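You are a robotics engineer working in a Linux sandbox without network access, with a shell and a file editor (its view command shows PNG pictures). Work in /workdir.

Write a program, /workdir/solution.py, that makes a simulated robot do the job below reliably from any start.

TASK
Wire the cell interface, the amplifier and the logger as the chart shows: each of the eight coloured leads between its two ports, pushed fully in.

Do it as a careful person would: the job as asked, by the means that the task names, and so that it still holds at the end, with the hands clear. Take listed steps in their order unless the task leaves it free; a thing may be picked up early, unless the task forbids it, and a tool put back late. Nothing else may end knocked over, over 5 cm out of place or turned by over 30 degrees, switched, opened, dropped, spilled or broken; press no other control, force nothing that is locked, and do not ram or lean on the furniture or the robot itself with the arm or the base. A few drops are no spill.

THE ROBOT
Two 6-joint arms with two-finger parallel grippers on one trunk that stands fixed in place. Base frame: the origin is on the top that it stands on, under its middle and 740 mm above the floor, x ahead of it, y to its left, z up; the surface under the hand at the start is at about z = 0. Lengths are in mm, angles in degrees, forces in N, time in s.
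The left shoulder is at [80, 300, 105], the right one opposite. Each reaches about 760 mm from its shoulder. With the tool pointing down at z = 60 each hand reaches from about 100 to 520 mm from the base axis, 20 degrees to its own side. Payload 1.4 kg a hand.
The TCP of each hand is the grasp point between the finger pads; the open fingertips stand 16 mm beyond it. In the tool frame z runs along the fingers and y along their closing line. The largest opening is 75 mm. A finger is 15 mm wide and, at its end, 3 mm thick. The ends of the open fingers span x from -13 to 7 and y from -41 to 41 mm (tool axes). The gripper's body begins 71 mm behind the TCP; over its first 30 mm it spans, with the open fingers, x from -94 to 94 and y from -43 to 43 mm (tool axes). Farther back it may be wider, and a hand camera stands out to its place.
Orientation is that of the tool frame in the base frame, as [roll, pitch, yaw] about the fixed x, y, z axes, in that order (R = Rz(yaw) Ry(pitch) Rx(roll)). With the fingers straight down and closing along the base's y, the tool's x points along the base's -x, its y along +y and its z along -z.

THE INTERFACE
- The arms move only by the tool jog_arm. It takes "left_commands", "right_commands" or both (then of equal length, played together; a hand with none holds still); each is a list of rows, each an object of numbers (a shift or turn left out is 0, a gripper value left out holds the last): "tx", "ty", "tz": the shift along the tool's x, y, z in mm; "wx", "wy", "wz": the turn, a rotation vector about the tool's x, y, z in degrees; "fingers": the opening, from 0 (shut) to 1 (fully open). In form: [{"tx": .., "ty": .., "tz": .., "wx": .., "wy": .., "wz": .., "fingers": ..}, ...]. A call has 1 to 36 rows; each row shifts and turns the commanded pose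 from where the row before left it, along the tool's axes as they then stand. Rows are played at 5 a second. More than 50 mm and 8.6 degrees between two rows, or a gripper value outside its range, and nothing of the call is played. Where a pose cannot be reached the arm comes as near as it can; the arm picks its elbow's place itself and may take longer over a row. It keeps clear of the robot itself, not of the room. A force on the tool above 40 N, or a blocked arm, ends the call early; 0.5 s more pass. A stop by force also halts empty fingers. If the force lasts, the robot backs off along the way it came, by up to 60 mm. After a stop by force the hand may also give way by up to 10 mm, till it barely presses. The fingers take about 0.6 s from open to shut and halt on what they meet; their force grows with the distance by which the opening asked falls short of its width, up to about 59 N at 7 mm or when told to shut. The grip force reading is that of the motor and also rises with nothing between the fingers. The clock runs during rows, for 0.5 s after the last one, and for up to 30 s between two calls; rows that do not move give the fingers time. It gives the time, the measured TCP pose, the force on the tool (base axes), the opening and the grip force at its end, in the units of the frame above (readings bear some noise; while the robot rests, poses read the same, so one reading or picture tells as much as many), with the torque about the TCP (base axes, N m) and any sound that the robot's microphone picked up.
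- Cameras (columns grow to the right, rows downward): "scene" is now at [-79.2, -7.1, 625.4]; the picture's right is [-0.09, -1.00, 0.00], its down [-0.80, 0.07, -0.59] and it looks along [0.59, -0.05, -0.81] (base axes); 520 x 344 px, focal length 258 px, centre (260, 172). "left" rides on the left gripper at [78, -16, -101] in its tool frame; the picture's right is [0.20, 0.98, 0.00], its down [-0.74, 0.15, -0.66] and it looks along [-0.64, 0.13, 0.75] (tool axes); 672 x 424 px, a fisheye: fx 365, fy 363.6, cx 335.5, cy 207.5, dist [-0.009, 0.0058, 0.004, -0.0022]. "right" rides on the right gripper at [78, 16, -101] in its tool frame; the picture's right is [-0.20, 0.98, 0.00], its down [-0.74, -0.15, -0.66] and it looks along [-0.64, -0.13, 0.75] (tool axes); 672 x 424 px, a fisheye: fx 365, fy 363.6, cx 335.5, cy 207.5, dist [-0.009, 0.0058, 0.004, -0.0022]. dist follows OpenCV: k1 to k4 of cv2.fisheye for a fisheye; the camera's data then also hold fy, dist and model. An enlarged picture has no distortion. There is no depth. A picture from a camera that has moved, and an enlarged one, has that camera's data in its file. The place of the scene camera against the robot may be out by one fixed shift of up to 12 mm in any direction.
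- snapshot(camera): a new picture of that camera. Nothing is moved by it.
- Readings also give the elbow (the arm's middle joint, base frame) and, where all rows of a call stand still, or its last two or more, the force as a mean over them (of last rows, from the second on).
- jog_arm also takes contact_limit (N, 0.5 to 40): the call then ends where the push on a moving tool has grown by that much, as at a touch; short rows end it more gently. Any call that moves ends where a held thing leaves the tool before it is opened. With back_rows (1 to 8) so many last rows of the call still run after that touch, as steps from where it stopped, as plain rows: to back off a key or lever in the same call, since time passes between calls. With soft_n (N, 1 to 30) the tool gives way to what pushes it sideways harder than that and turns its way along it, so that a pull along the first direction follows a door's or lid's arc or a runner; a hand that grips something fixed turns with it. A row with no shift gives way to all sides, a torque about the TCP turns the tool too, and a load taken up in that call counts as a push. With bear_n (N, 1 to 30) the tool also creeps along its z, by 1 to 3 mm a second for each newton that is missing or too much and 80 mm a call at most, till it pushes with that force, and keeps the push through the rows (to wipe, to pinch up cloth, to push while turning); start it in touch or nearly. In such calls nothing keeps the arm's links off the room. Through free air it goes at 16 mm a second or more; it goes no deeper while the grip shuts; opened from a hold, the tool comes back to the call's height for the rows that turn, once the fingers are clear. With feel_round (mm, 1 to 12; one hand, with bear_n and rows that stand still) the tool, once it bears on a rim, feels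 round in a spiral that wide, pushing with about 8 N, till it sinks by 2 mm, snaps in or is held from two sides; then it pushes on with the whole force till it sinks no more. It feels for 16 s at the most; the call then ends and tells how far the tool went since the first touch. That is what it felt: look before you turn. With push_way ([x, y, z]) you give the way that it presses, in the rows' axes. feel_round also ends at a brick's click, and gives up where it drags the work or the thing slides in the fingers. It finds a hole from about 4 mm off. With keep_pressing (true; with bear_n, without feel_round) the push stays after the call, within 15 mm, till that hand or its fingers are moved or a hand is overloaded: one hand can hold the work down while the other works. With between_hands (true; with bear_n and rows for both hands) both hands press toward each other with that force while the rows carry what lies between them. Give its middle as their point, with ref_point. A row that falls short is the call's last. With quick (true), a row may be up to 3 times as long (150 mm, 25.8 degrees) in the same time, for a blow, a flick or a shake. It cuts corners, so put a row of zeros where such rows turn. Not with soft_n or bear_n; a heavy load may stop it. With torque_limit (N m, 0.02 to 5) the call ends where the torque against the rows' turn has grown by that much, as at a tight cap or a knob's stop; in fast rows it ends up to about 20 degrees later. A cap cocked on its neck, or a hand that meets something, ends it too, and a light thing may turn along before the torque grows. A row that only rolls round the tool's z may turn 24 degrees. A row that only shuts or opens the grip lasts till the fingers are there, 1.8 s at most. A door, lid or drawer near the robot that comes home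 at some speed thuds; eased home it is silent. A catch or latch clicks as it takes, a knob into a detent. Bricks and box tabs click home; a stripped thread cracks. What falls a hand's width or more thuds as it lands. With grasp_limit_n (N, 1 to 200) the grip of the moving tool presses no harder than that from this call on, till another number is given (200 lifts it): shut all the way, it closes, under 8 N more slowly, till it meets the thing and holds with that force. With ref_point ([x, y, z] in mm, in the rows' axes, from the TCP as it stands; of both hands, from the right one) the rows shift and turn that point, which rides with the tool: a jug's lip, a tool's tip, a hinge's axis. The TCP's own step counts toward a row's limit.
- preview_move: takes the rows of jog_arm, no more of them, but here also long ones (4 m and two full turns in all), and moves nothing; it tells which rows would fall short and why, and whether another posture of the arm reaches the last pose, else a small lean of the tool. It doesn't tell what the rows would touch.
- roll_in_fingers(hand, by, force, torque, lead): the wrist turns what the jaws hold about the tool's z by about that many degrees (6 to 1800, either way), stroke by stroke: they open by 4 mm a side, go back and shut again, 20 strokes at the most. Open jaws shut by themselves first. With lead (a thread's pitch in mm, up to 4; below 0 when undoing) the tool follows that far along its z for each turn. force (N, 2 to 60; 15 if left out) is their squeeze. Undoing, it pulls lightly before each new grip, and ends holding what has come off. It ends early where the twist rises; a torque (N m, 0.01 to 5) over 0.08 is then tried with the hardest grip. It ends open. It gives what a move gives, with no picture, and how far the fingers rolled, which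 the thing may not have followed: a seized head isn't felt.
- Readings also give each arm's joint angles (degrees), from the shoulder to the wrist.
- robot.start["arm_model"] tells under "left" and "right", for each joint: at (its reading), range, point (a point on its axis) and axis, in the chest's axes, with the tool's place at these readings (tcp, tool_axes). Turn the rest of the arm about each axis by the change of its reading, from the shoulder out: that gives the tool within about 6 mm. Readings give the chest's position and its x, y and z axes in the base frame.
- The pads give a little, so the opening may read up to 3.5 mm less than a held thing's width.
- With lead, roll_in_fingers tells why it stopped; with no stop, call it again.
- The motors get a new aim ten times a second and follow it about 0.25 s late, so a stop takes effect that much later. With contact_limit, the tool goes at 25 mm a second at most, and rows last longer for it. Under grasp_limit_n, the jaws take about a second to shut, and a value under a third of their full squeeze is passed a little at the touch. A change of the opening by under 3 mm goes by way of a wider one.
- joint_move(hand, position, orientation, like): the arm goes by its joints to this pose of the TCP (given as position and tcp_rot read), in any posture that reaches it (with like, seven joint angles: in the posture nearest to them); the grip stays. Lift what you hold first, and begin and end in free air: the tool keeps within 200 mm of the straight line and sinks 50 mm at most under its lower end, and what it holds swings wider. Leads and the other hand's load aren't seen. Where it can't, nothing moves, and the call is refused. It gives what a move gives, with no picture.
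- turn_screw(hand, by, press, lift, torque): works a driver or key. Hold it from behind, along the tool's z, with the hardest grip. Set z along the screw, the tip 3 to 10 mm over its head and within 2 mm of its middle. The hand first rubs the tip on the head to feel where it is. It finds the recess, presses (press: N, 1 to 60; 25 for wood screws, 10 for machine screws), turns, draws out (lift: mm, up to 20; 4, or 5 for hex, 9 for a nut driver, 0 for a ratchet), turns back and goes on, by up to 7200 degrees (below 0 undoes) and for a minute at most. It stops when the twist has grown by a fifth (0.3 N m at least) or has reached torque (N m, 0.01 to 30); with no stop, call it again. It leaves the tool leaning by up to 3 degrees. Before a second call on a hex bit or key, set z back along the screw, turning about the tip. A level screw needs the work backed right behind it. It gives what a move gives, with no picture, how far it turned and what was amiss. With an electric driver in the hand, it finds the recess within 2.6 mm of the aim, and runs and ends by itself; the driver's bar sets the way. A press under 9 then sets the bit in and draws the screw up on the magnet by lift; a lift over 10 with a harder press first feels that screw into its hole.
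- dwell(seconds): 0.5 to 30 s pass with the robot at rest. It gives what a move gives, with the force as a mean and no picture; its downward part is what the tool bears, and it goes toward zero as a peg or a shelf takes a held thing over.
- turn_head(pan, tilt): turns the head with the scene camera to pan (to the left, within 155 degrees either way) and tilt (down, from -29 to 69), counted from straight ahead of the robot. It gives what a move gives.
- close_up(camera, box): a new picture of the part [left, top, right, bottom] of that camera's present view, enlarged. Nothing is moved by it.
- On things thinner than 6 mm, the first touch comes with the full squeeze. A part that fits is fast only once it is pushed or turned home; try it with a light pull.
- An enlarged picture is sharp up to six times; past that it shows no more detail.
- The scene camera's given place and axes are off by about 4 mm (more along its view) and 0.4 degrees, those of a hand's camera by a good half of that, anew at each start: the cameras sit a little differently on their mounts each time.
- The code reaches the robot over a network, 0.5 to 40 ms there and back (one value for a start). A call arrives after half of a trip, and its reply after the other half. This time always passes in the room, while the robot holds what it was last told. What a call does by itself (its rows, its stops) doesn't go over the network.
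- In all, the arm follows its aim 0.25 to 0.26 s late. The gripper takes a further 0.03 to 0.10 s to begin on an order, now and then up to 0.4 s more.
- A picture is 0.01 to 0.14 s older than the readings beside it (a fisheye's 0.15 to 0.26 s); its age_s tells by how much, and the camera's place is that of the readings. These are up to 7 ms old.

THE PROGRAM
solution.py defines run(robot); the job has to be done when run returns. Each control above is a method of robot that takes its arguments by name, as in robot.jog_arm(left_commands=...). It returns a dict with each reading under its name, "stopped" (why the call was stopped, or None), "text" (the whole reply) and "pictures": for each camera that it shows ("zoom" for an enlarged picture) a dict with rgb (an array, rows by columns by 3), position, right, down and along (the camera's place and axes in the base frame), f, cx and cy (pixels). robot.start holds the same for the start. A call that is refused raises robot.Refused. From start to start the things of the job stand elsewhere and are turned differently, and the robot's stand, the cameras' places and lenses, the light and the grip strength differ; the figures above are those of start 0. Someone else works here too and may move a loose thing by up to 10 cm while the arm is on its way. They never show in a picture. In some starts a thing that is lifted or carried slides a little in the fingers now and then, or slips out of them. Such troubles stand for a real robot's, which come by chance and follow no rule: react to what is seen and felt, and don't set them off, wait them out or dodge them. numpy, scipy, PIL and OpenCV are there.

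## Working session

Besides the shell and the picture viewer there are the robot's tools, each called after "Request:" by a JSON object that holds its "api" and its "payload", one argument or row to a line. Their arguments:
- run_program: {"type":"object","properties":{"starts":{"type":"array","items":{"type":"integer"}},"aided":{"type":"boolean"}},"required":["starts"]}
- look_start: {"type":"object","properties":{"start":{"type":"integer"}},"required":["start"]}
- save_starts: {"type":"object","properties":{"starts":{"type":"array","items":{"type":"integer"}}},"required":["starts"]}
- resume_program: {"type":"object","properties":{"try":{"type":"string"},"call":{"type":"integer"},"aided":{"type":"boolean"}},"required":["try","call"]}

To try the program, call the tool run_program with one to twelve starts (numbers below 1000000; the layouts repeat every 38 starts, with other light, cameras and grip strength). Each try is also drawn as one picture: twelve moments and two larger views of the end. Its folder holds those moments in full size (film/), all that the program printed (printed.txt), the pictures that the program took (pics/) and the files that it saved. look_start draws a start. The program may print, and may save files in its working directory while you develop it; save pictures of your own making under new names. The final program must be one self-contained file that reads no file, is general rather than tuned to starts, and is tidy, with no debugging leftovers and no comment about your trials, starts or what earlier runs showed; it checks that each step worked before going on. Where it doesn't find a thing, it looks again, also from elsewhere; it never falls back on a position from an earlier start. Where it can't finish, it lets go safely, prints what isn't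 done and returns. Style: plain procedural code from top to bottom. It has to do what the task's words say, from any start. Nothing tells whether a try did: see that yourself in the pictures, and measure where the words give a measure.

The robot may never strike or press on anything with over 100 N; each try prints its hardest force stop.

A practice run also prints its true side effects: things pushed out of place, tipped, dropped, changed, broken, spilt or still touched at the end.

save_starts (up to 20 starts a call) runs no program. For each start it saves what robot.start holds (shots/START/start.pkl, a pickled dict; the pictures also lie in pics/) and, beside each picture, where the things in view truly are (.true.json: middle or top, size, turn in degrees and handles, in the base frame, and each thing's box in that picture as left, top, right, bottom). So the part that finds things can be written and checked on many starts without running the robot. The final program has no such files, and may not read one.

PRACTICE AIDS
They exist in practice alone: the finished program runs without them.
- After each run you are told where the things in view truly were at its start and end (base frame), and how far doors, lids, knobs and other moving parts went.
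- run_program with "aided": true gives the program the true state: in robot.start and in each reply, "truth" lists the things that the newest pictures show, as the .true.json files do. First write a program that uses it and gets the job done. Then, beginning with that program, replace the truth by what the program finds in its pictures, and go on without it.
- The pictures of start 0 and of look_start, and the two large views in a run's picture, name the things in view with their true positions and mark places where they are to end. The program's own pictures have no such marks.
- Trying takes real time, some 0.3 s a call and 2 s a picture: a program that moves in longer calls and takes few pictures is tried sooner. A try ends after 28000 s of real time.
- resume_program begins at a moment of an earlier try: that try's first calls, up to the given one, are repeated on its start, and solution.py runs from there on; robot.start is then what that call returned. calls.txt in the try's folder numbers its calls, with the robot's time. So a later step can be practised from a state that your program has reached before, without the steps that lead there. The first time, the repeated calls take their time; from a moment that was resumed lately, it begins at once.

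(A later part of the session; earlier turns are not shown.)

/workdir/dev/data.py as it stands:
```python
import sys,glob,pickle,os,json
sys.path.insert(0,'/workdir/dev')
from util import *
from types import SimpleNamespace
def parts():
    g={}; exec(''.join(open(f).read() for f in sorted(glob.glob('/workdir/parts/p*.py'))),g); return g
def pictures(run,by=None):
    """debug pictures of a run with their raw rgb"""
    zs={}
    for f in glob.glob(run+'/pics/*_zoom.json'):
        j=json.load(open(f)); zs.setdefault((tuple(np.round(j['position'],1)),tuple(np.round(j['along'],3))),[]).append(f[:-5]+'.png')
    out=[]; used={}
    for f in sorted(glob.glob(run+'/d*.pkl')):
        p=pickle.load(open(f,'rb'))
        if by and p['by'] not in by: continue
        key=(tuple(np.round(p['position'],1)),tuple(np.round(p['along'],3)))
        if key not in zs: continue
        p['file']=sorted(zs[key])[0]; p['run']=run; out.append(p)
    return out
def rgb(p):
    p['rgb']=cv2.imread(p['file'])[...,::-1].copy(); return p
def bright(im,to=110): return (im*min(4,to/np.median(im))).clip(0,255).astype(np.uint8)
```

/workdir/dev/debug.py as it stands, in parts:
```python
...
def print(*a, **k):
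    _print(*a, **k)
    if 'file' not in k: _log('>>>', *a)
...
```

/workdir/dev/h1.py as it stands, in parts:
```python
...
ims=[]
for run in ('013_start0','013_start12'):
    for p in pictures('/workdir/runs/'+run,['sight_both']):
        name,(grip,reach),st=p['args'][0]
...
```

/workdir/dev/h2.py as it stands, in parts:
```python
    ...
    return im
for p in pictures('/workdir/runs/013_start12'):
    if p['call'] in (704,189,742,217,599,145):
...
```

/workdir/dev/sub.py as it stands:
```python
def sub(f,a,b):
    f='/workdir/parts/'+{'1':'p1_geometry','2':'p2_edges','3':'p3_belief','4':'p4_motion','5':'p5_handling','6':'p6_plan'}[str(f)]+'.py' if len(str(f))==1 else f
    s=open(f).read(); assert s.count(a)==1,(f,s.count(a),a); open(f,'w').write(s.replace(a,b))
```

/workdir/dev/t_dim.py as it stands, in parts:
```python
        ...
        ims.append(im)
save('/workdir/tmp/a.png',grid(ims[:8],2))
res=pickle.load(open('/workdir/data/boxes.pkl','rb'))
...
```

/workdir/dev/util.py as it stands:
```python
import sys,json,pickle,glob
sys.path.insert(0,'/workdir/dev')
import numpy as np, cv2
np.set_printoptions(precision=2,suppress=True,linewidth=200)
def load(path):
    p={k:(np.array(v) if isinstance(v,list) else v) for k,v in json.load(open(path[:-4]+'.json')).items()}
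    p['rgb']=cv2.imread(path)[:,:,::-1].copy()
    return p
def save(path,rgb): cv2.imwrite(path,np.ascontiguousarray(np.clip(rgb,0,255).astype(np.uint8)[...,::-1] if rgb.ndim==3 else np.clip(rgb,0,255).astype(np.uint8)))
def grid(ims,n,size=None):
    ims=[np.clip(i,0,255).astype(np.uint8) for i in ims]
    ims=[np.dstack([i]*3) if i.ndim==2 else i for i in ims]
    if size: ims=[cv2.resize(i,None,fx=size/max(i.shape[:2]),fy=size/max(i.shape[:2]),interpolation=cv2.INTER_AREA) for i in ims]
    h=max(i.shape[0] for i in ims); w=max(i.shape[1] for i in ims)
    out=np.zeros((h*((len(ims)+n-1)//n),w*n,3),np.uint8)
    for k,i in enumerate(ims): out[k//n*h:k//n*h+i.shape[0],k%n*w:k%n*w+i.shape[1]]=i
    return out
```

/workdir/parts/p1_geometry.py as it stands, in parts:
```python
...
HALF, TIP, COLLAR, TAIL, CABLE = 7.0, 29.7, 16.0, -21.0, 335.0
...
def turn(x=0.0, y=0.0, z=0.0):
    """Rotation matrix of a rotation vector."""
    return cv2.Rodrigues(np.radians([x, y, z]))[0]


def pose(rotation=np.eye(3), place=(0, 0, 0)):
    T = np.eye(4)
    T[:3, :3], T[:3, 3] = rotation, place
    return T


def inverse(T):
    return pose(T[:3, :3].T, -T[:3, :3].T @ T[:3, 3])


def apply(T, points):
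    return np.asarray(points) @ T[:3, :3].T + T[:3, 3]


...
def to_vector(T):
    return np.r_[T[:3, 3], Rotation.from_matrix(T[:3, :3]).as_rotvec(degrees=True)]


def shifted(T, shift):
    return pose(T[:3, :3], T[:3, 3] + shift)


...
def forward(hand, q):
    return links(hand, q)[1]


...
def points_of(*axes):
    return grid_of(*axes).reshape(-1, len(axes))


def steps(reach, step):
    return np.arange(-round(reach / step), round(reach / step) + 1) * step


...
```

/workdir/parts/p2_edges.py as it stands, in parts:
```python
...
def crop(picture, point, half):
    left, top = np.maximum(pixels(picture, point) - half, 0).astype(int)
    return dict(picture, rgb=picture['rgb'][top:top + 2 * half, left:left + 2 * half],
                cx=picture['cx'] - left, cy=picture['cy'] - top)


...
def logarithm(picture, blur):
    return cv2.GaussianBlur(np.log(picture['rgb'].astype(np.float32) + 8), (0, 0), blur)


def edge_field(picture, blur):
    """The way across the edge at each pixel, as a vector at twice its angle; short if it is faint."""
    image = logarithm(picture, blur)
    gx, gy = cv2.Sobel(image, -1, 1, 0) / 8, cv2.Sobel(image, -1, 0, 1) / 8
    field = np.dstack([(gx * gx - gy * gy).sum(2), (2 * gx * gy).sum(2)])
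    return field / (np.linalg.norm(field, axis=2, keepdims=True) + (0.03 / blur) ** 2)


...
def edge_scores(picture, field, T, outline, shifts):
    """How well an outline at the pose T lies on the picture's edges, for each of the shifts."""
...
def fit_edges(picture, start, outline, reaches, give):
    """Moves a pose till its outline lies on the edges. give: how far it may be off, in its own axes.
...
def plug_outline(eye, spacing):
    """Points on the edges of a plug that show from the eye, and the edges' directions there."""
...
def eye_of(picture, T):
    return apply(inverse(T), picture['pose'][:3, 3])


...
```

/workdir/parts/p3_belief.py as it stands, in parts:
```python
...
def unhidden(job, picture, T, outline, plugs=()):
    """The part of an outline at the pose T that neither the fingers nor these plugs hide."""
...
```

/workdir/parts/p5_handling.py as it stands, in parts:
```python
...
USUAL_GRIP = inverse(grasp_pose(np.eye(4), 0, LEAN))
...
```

View /workdir/tmp/a.jpg

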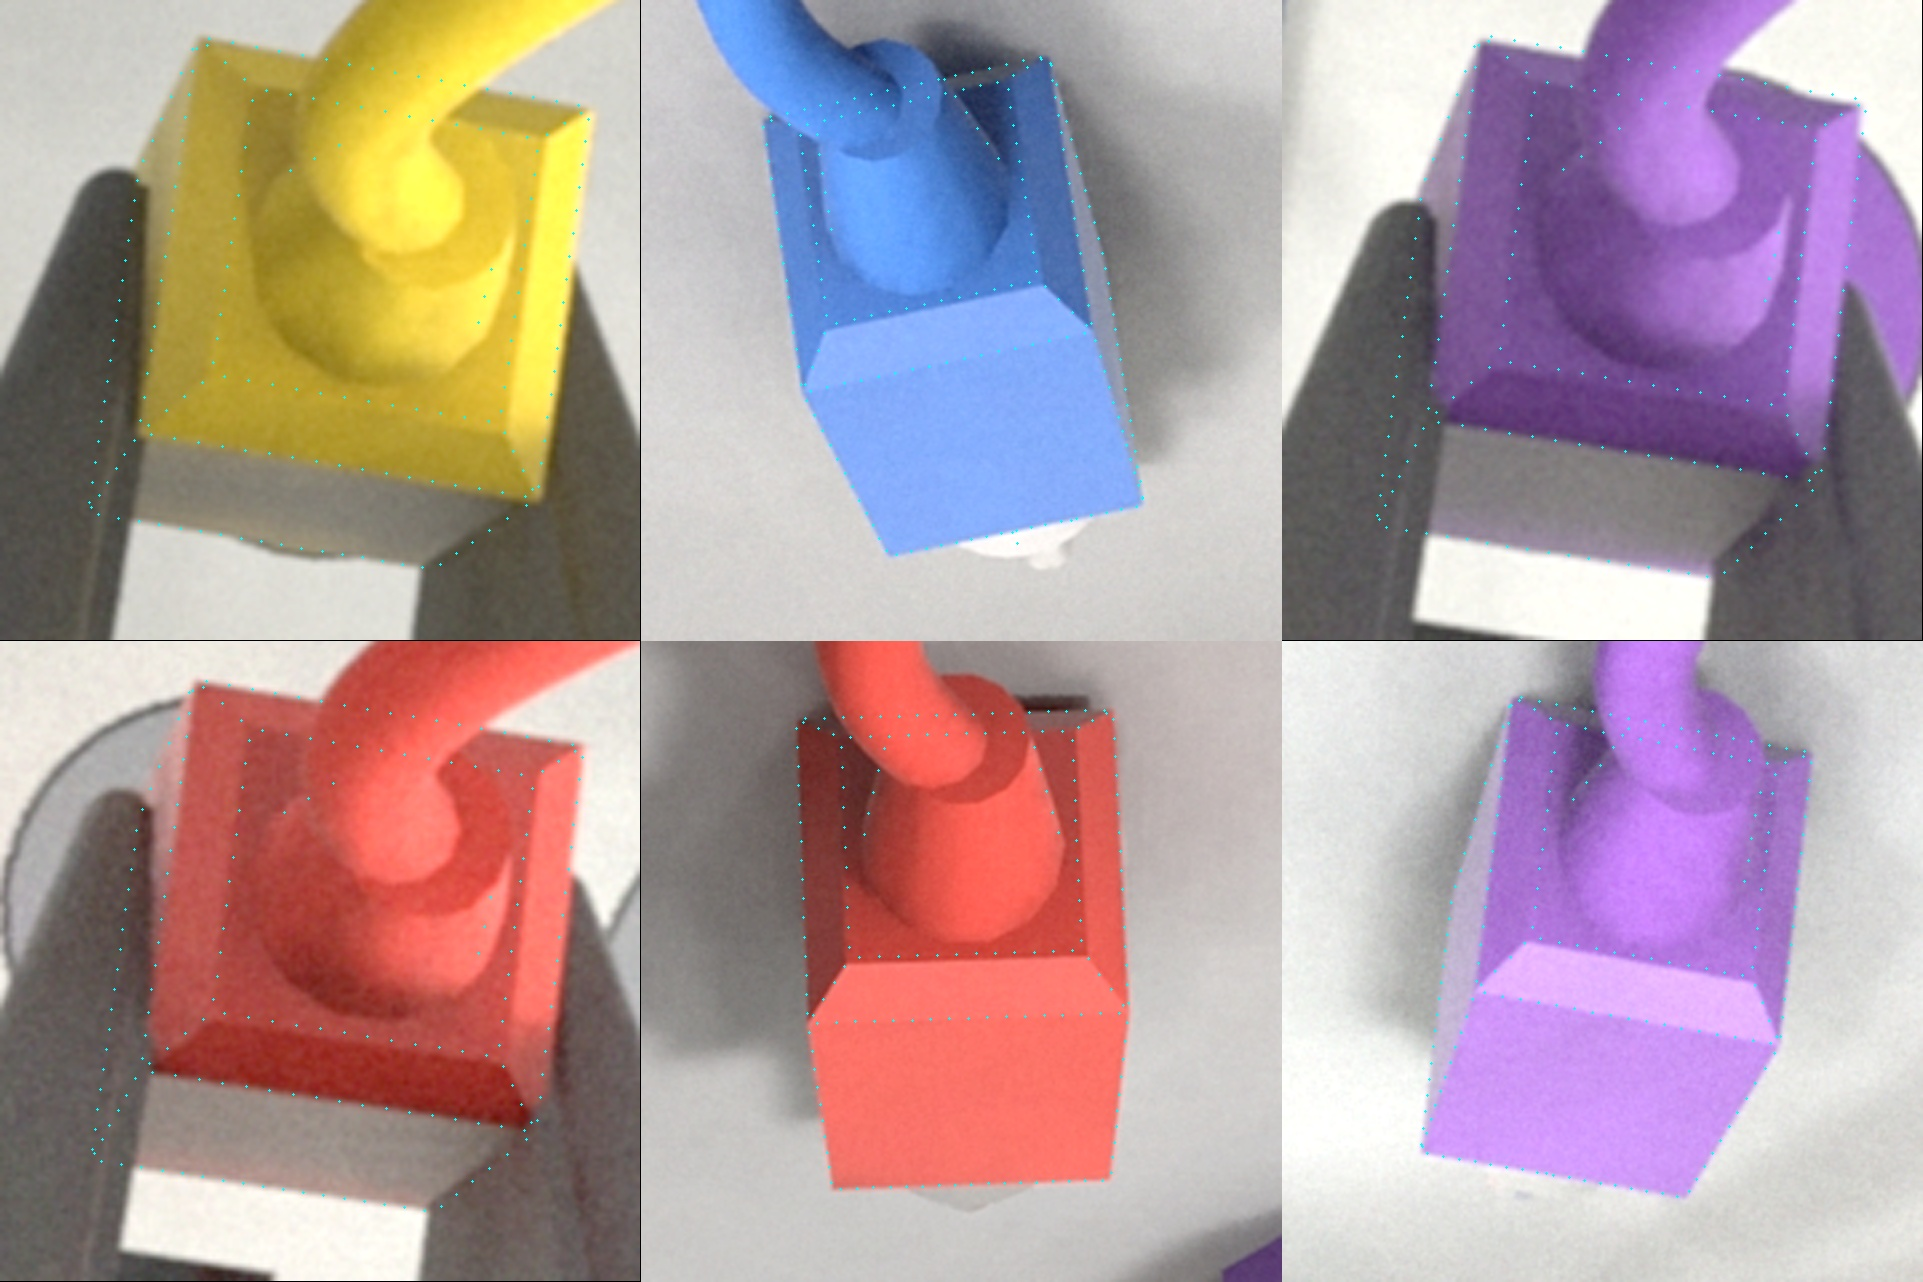

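```bash
cd /workdir && python - <<'E'
import sys; sys.path.insert(0,'dev')
from sub import sub
sub(2,'''    image = logarithm(picture, blur)
    gx, gy = cv2.Sobel(image, -1, 1, 0) / 8, cv2.Sobel(image, -1, 0, 1) / 8
    field = np.dstack([(gx * gx - gy * gy).sum(2), (2 * gx * gy).sum(2)])
    return field / (np.linalg.norm(field, axis=2, keepdims=True) + (0.03 / blur) ** 2)
''','''    (gx, gy), (wx, wy) = [[cv2.Sobel(image, -1, k, 1 - k) / 8 for k in (1, 0)]
                          for image in (logarithm(picture, blur), logarithm(picture, 2.5 * blur))]
    field = np.dstack([(gx * gx - gy * gy).sum(2), (2 * gx * gy).sum(2)])
    field /= np.linalg.norm(field, axis=2, keepdims=True) + (0.03 / blur) ** 2
    if crisp:
        field *= np.clip(2 - 2 * (gx * wx + gy * wy).sum(2) / ((gx * gx + gy * gy).sum(2) + 1e-9), 0, 1)[..., None]
    return field
''')
sub(2,'''def edge_field(picture, blur):
    """The way across the edge at each pixel, as a vector at twice its angle; short if it is faint."""''','''def edge_field(picture, blur, crisp=False):
    """The way across the edge at each pixel, as a vector at twice its angle; short if it is faint.

    With crisp, smooth shading does not count as an edge.
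    """''')
E
cat > dev/h3.py <<'E'
from data import *
import time
G=parts(); globals().update({k:v for k,v in G.items() if k[0]!='_'})
def held(job,picture,grip,reach):
    start = picture['tool'] @ grip
    picture = crop(picture, start[:3, 3], 150)
    field = edge_field(picture, 1.5, True)
    shifts = points_of([0], steps(1.5, 0.2), steps(reach, 0.2)) @ start[:3, :3].T
    toward = -eye_of(picture, start) / np.linalg.norm(eye_of(picture, start))
    points, tangents = plug_outline(eye_of(picture, start), 0.7)
    rear = (points[:, 0] > -12.1) & (points[:, 0] < -9.9)
    rear = points[rear], tangents[rear]
    best = -1
    for depth in steps(reach + 2, 2):
        T = start @ pose(place=depth * toward)
        scores = edge_scores(picture, field, T, rear, shifts) - 0.0006 * depth ** 2
        if scores.max() > best:
            best, found = scores.max(), shifted(T, shifts[scores.argmax()])
    found, _, share0 = fit_edges(picture, found, rear, (3, 2, 2), (2, 1, 2, 0.7, 0.1, 0.1))
    far = points_of([10], steps(4.5, 0.5), [HALF]), np.tile([0., 1, 0], (19, 1))
    pitches = np.arange(-16, 16, 0.25); hinge = pose(place=[-10, 0, HALF])
    poses = [found @ hinge @ pose(turn(y=p)) @ inverse(hinge) for p in pitches]
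    poses = [(T,p) for T,p in zip(poses,pitches) if eye_of(picture, T)[2] > HALF + 5]
    scores = np.array([edge_scores(picture, field, T, far, np.zeros((1, 3)))[0] * (0.6 + 0.4 * np.exp(-(p / 4) ** 2)) for T,p in poses])
    T = poses[scores.argmax()][0]
    outline = unhidden(job, picture, T, plug_outline(eye_of(picture, T), 0.5))
    T, _, share = fit_edges(picture, T, outline, (2, 2), (2, 1, 2, 0.7, 3, 0.4))
    return inverse(picture['tool']) @ T, best, share0, scores.max(), share
prev=None;rows=[]
for run in ('013_start0','013_start36','013_start12'):
    last=-9
    for p in pictures('/workdir/runs/'+run,['sight_both']):
        name,(grip,reach),st=p['args'][0]; rgb(p)
        if p['call']-last>12: 
            if rows:
                R=np.array(rows); print(len(R),'first',R[0,:6],'sd',R[:,:6].std(0),'ptp pitch %.1f'%np.ptp(R[:,4]),'min',R[:,6:].min(0))
            g0=grip; rows=[]; print(run,p['call'],end=' ')
        last=p['call']
        r=held(SimpleNamespace(**st),p,g0,6); rows.append(np.r_[to_vector(inverse(g0)@r[0]),r[1:]])
E
time python dev/h3.py
```

```text
013_start0 50 9 first [ 1.03  0.   -0.15 -0.21  0.06 -0.21] sd [0.5  0.11 0.11 0.18 0.05 0.07] ptp pitch 0.2 min [0.55 0.54 0.61 0.59]
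013_start0 90 9 first [ 0.14 -0.16  0.02 -0.39 -0.23 -0.16] sd [0.16 0.02 0.04 0.06 0.03 0.01] ptp pitch 0.1 min [0.62 0.55 0.67 0.56]
013_start0 130 14 first [-1.01  0.26  1.13  0.13  0.8   0.09] sd [0.39 0.05 0.1  0.05 0.27 0.04] ptp pitch 1.1 min [0.61 0.55 0.82 0.62]
013_start36 49 29 first [ 1.24  0.75  0.84 -0.06 -0.82 -0.08] sd [0.33 0.04 0.09 0.11 0.35 0.04] ptp pitch 1.9 min [0.56 0.62 0.65 0.66]
013_start12 67 9 first [-1.18 -0.26 -0.46  0.13  1.15 -0.03] sd [0.72 0.14 0.18 0.05 0.5  0.04] ptp pitch 1.3 min [0.47 0.56 0.51 0.55]
013_start12 106 9 first [-1.08 -0.09  2.51 -0.13 -0.64  0.04] sd [0.04 0.01 0.01 0.06 0.03 0.01] ptp pitch 0.1 min [0.63 0.56 0.6  0.6 ]
013_start12 145 15 first [-3.22  0.55  1.    0.53  2.31 -0.05] sd [0.17 0.04 0.05 0.09 0.15 0.04] ptp pitch 0.5 min [0.57 0.61 0.71 0.51]
013_start12 217 9 first [ 0.3   0.97 -0.38 -0.64 -0.66 -0.21] sd [0.43 0.04 0.1  0.14 0.24 0.04] ptp pitch 0.6 min [0.57 0.55 0.7  0.53]
013_start12 257 22 first [ 9.48 -0.1   3.48 -0.09 -1.41 -0.01] sd [1.55 0.41 0.59 0.1  2.95 0.03] ptp pitch 8.9 min [0.32 0.44 0.5  0.47]
013_start12 322 26 first [ 3.26  1.01  0.26 -0.61 -0.05  0.21] sd [0.38 0.06 0.07 0.08 0.08 0.08] ptp pitch 0.3 min [0.53 0.49 0.75 0.56]
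013_start12 395 28 first [-1.03  0.71  0.04 -0.31 -0.21 -0.18] sd [0.49 0.05 0.09 0.13 0.24 0.05] ptp pitch 1.3 min [0.56 0.53 0.7  0.52]
013_start12 472 11 first [ 2.11 -0.4   0.32  0.64 -1.   -0.03] sd [0.6  0.07 0.16 0.17 0.44 0.05] ptp pitch 1.1 min [0.45 0.49 0.83 0.57]
013_start12 515 9 first [-1.29 -0.06  0.54  0.4   0.96  0.01] sd [0.81 0.16 0.32 0.17 0.32 0.04] ptp pitch 1.1 min [0.46 0.57 0.65 0.56]
013_start12 554 12 first [ 1.01 -1.22  0.69 -0.11 -1.29  0.03] sd [0.63 0.04 0.16 0.1  0.26 0.04] ptp pitch 0.9 min [0.55 0.52 0.55 0.54]
013_start12 599 45 first [ 0.81  0.72  0.03 -0.46  0.33 -0.09] sd [0.56 0.04 0.98 0.14 5.02 0.06] ptp pitch 16.5 min [0.65 0.59 0.44 0.49]
013_start12 711 8 first [ 0.42 -0.54 -0.03 -1.14  0.81  0.05] sd [0.27 0.07 0.04 0.19 0.12 0.07] ptp pitch 0.3 min [0.59 0.55 0.62 0.57]
013_start12 749 9 first [-0.13  0.99  0.08 -0.4   0.93 -0.03] sd [0.1  0.02 0.04 0.14 0.06 0.03] ptp pitch 0.2 min [0.61 0.55 0.75 0.58]
013_start12 829 7 first [ 0.24  1.67 -1.62  0.68  5.76  0.02] sd [1.04 0.18 0.51 0.14 1.95 0.06] ptp pitch 5.7 min [0.42 0.52 0.51 0.48]
013_start12 865 43 first [-3.14  1.34  0.39  0.24  0.62  0.13] sd [0.74 0.07 0.78 0.13 3.95 0.05] ptp pitch 17.1 min [0.44 0.52 0.42 0.4 ]
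013_start12 972 30 first [-2.65  0.05 -0.89 -0.68  2.25 -0.16] sd [0.49 0.03 1.4  0.25 7.22 0.11] ptp pitch 17.1 min [0.58 0.63 0.4  0.42]
013_start12 1053 1 first [ 5.93 -0.76 -2.26  1.03  0.98  0.11] sd [0. 0. 0. 0. 0. 0.] ptp pitch 0.0 min [0.55 0.69 0.72 0.6 ]
013_start12 1075 1 first [-1.27  1.58  0.23  0.33  1.13 -0.09] sd [0. 0. 0. 0. 0. 0.] ptp pitch 0.0 min [0.51 0.58 0.84 0.57]
013_start12 1097 1 first [-1.39  0.71  0.97  0.22  2.88  0.01] sd [0. 0. 0. 0. 0. 0.] ptp pitch 0.0 min [0.6  0.64 0.77 0.56]
013_start12 1120 1 first [ 0.91  1.82 -0.6   0.22 -0.32 -0.02] sd [0. 0. 0. 0. 0. 0.] ptp pitch 0.0 min [0.55 0.64 0.94 0.67]
013_start12 1142 42 first [ 1.2   0.64 -0.12  0.36  0.99  0.05] sd [1.01 0.15 0.25 0.12 0.68 0.06] ptp pitch 2.5 min [0.57 0.49 0.69 0.54]
013_start12 1247 1 first [ 0.03  1.17  0.3   0.35 -0.6  -0.03] sd [0. 0. 0. 0. 0. 0.] ptp pitch 0.0 min [0.58 0.63 0.94 0.69]
013_start12 1270 1 first [ 2.32 -0.04 -0.42  0.37 -0.   -0.02] sd [0. 0. 0. 0. 0. 0.] ptp pitch 0.0 min [0.59 0.61 0.77 0.72]
013_start12 1293 
real	1m22.224s
user	1m23.245s
sys	0m2.435s
```

```bash
cd /workdir && cat > dev/h4.py <<'E'
from data import *
G=parts(); globals().update({k:v for k,v in G.items() if k[0]!='_'})
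A=[];first=[]
for run in ('013_start0','013_start36','013_start12'):
    P=pickle.load(open('/workdir/runs/%s/push.pkl'%run,'rb')); last=None
    for hand,q,dq,F,tq,tip,off,seen,call in P:
        tipat=apply(USUAL_GRIP,[TIP,0,0])
        e=apply(forward(hand,q+dq),tipat)-apply(forward(hand,q),tipat); at=apply(forward(hand,q+dq),tipat)
        if tip[0]<-12: first.append(np.r_[e,dq])
        if last is not None and call-last[0]==2 and tip[0]<-1.5 and last[2]<-1.5: A.append(np.r_[last[1],at-last[3],e,last[4],q+dq-last[5],dq])
        last=(call,e,tip[0],at,dq,q+dq)
A=np.array(A); first=np.array(first); print(len(A),len(first)); print('after travel: mean',first.mean(0),'sd',first.std(0))
print('mean',A[:,6:9].mean(0),'sd',A[:,6:9].std(0))
for k in range(3):
    X=np.c_[A[:,k],np.clip(A[:,3+k],-3,3),np.ones(len(A))]; c=np.linalg.lstsq(X,A[:,6+k],rcond=None)[0]; print('axis',k,c,'res',(A[:,6+k]-X@c).std().round(2))
for k in range(6):
    X=np.c_[A[:,9+k],np.clip(A[:,15+k],-.6,.6),np.ones(len(A))]; c=np.linalg.lstsq(X,A[:,21+k],rcond=None)[0]; print('joint',k,c,'res',(A[:,21+k]-X@c).std().round(2),'sd',A[:,21+k].std().round(2))
import matplotlib; matplotlib.use('Agg'); import matplotlib.pyplot as plt
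f,ax=plt.subplots(2,3,figsize=(15,8))
for k in range(6):
    a=ax.flat[k]; d=A[:,15+k]+A[:,9+k]; a.plot(d,d-A[:,21+k],'.'); a.plot([-2,2],[-2,2]); a.set_xlim(-2,2); a.set_ylim(-2,2); a.grid()
plt.tight_layout(); plt.savefig('/workdir/tmp/a.png',dpi=70)
E
python dev/h4.py
```

```text
116 26
after travel: mean [ 0.96  2.91  0.41  0.31 -0.15  0.24 -0.37 -0.11  0.34] sd [3.05 1.63 1.19 0.41 0.52 0.55 1.03 0.37 0.36]
mean [0.99 2.88 0.68] sd [1.82 1.4  1.26]
axis 0 [0.2  0.26 0.5 ] res 1.77
axis 1 [0.87 0.05 0.4 ] res 0.82
axis 2 [0.26 0.12 0.56] res 1.13
joint 0 [0.77 0.09 0.07] res 0.17 sd 0.31
joint 1 [ 0.85  0.21 -0.05] res 0.24 sd 0.45
joint 2 [0.86 0.12 0.07] res 0.34 sd 0.72
joint 3 [ 0.55  0.43 -0.17] res 0.67 sd 0.84
joint 4 [ 0.49  0.32 -0.07] res 0.28 sd 0.38
joint 5 [0.76 0.27 0.1 ] res 0.23 sd 0.4Traceback (most recent call last):
  File "/workdir/dev/h4.py", line 18, in <module>
    import matplotlib; matplotlib.use('Agg'); import matplotlib.pyplot as plt
    ^^^^^^^^^^^^^^^^^
ModuleNotFoundError: No module named 'matplotlib'
```

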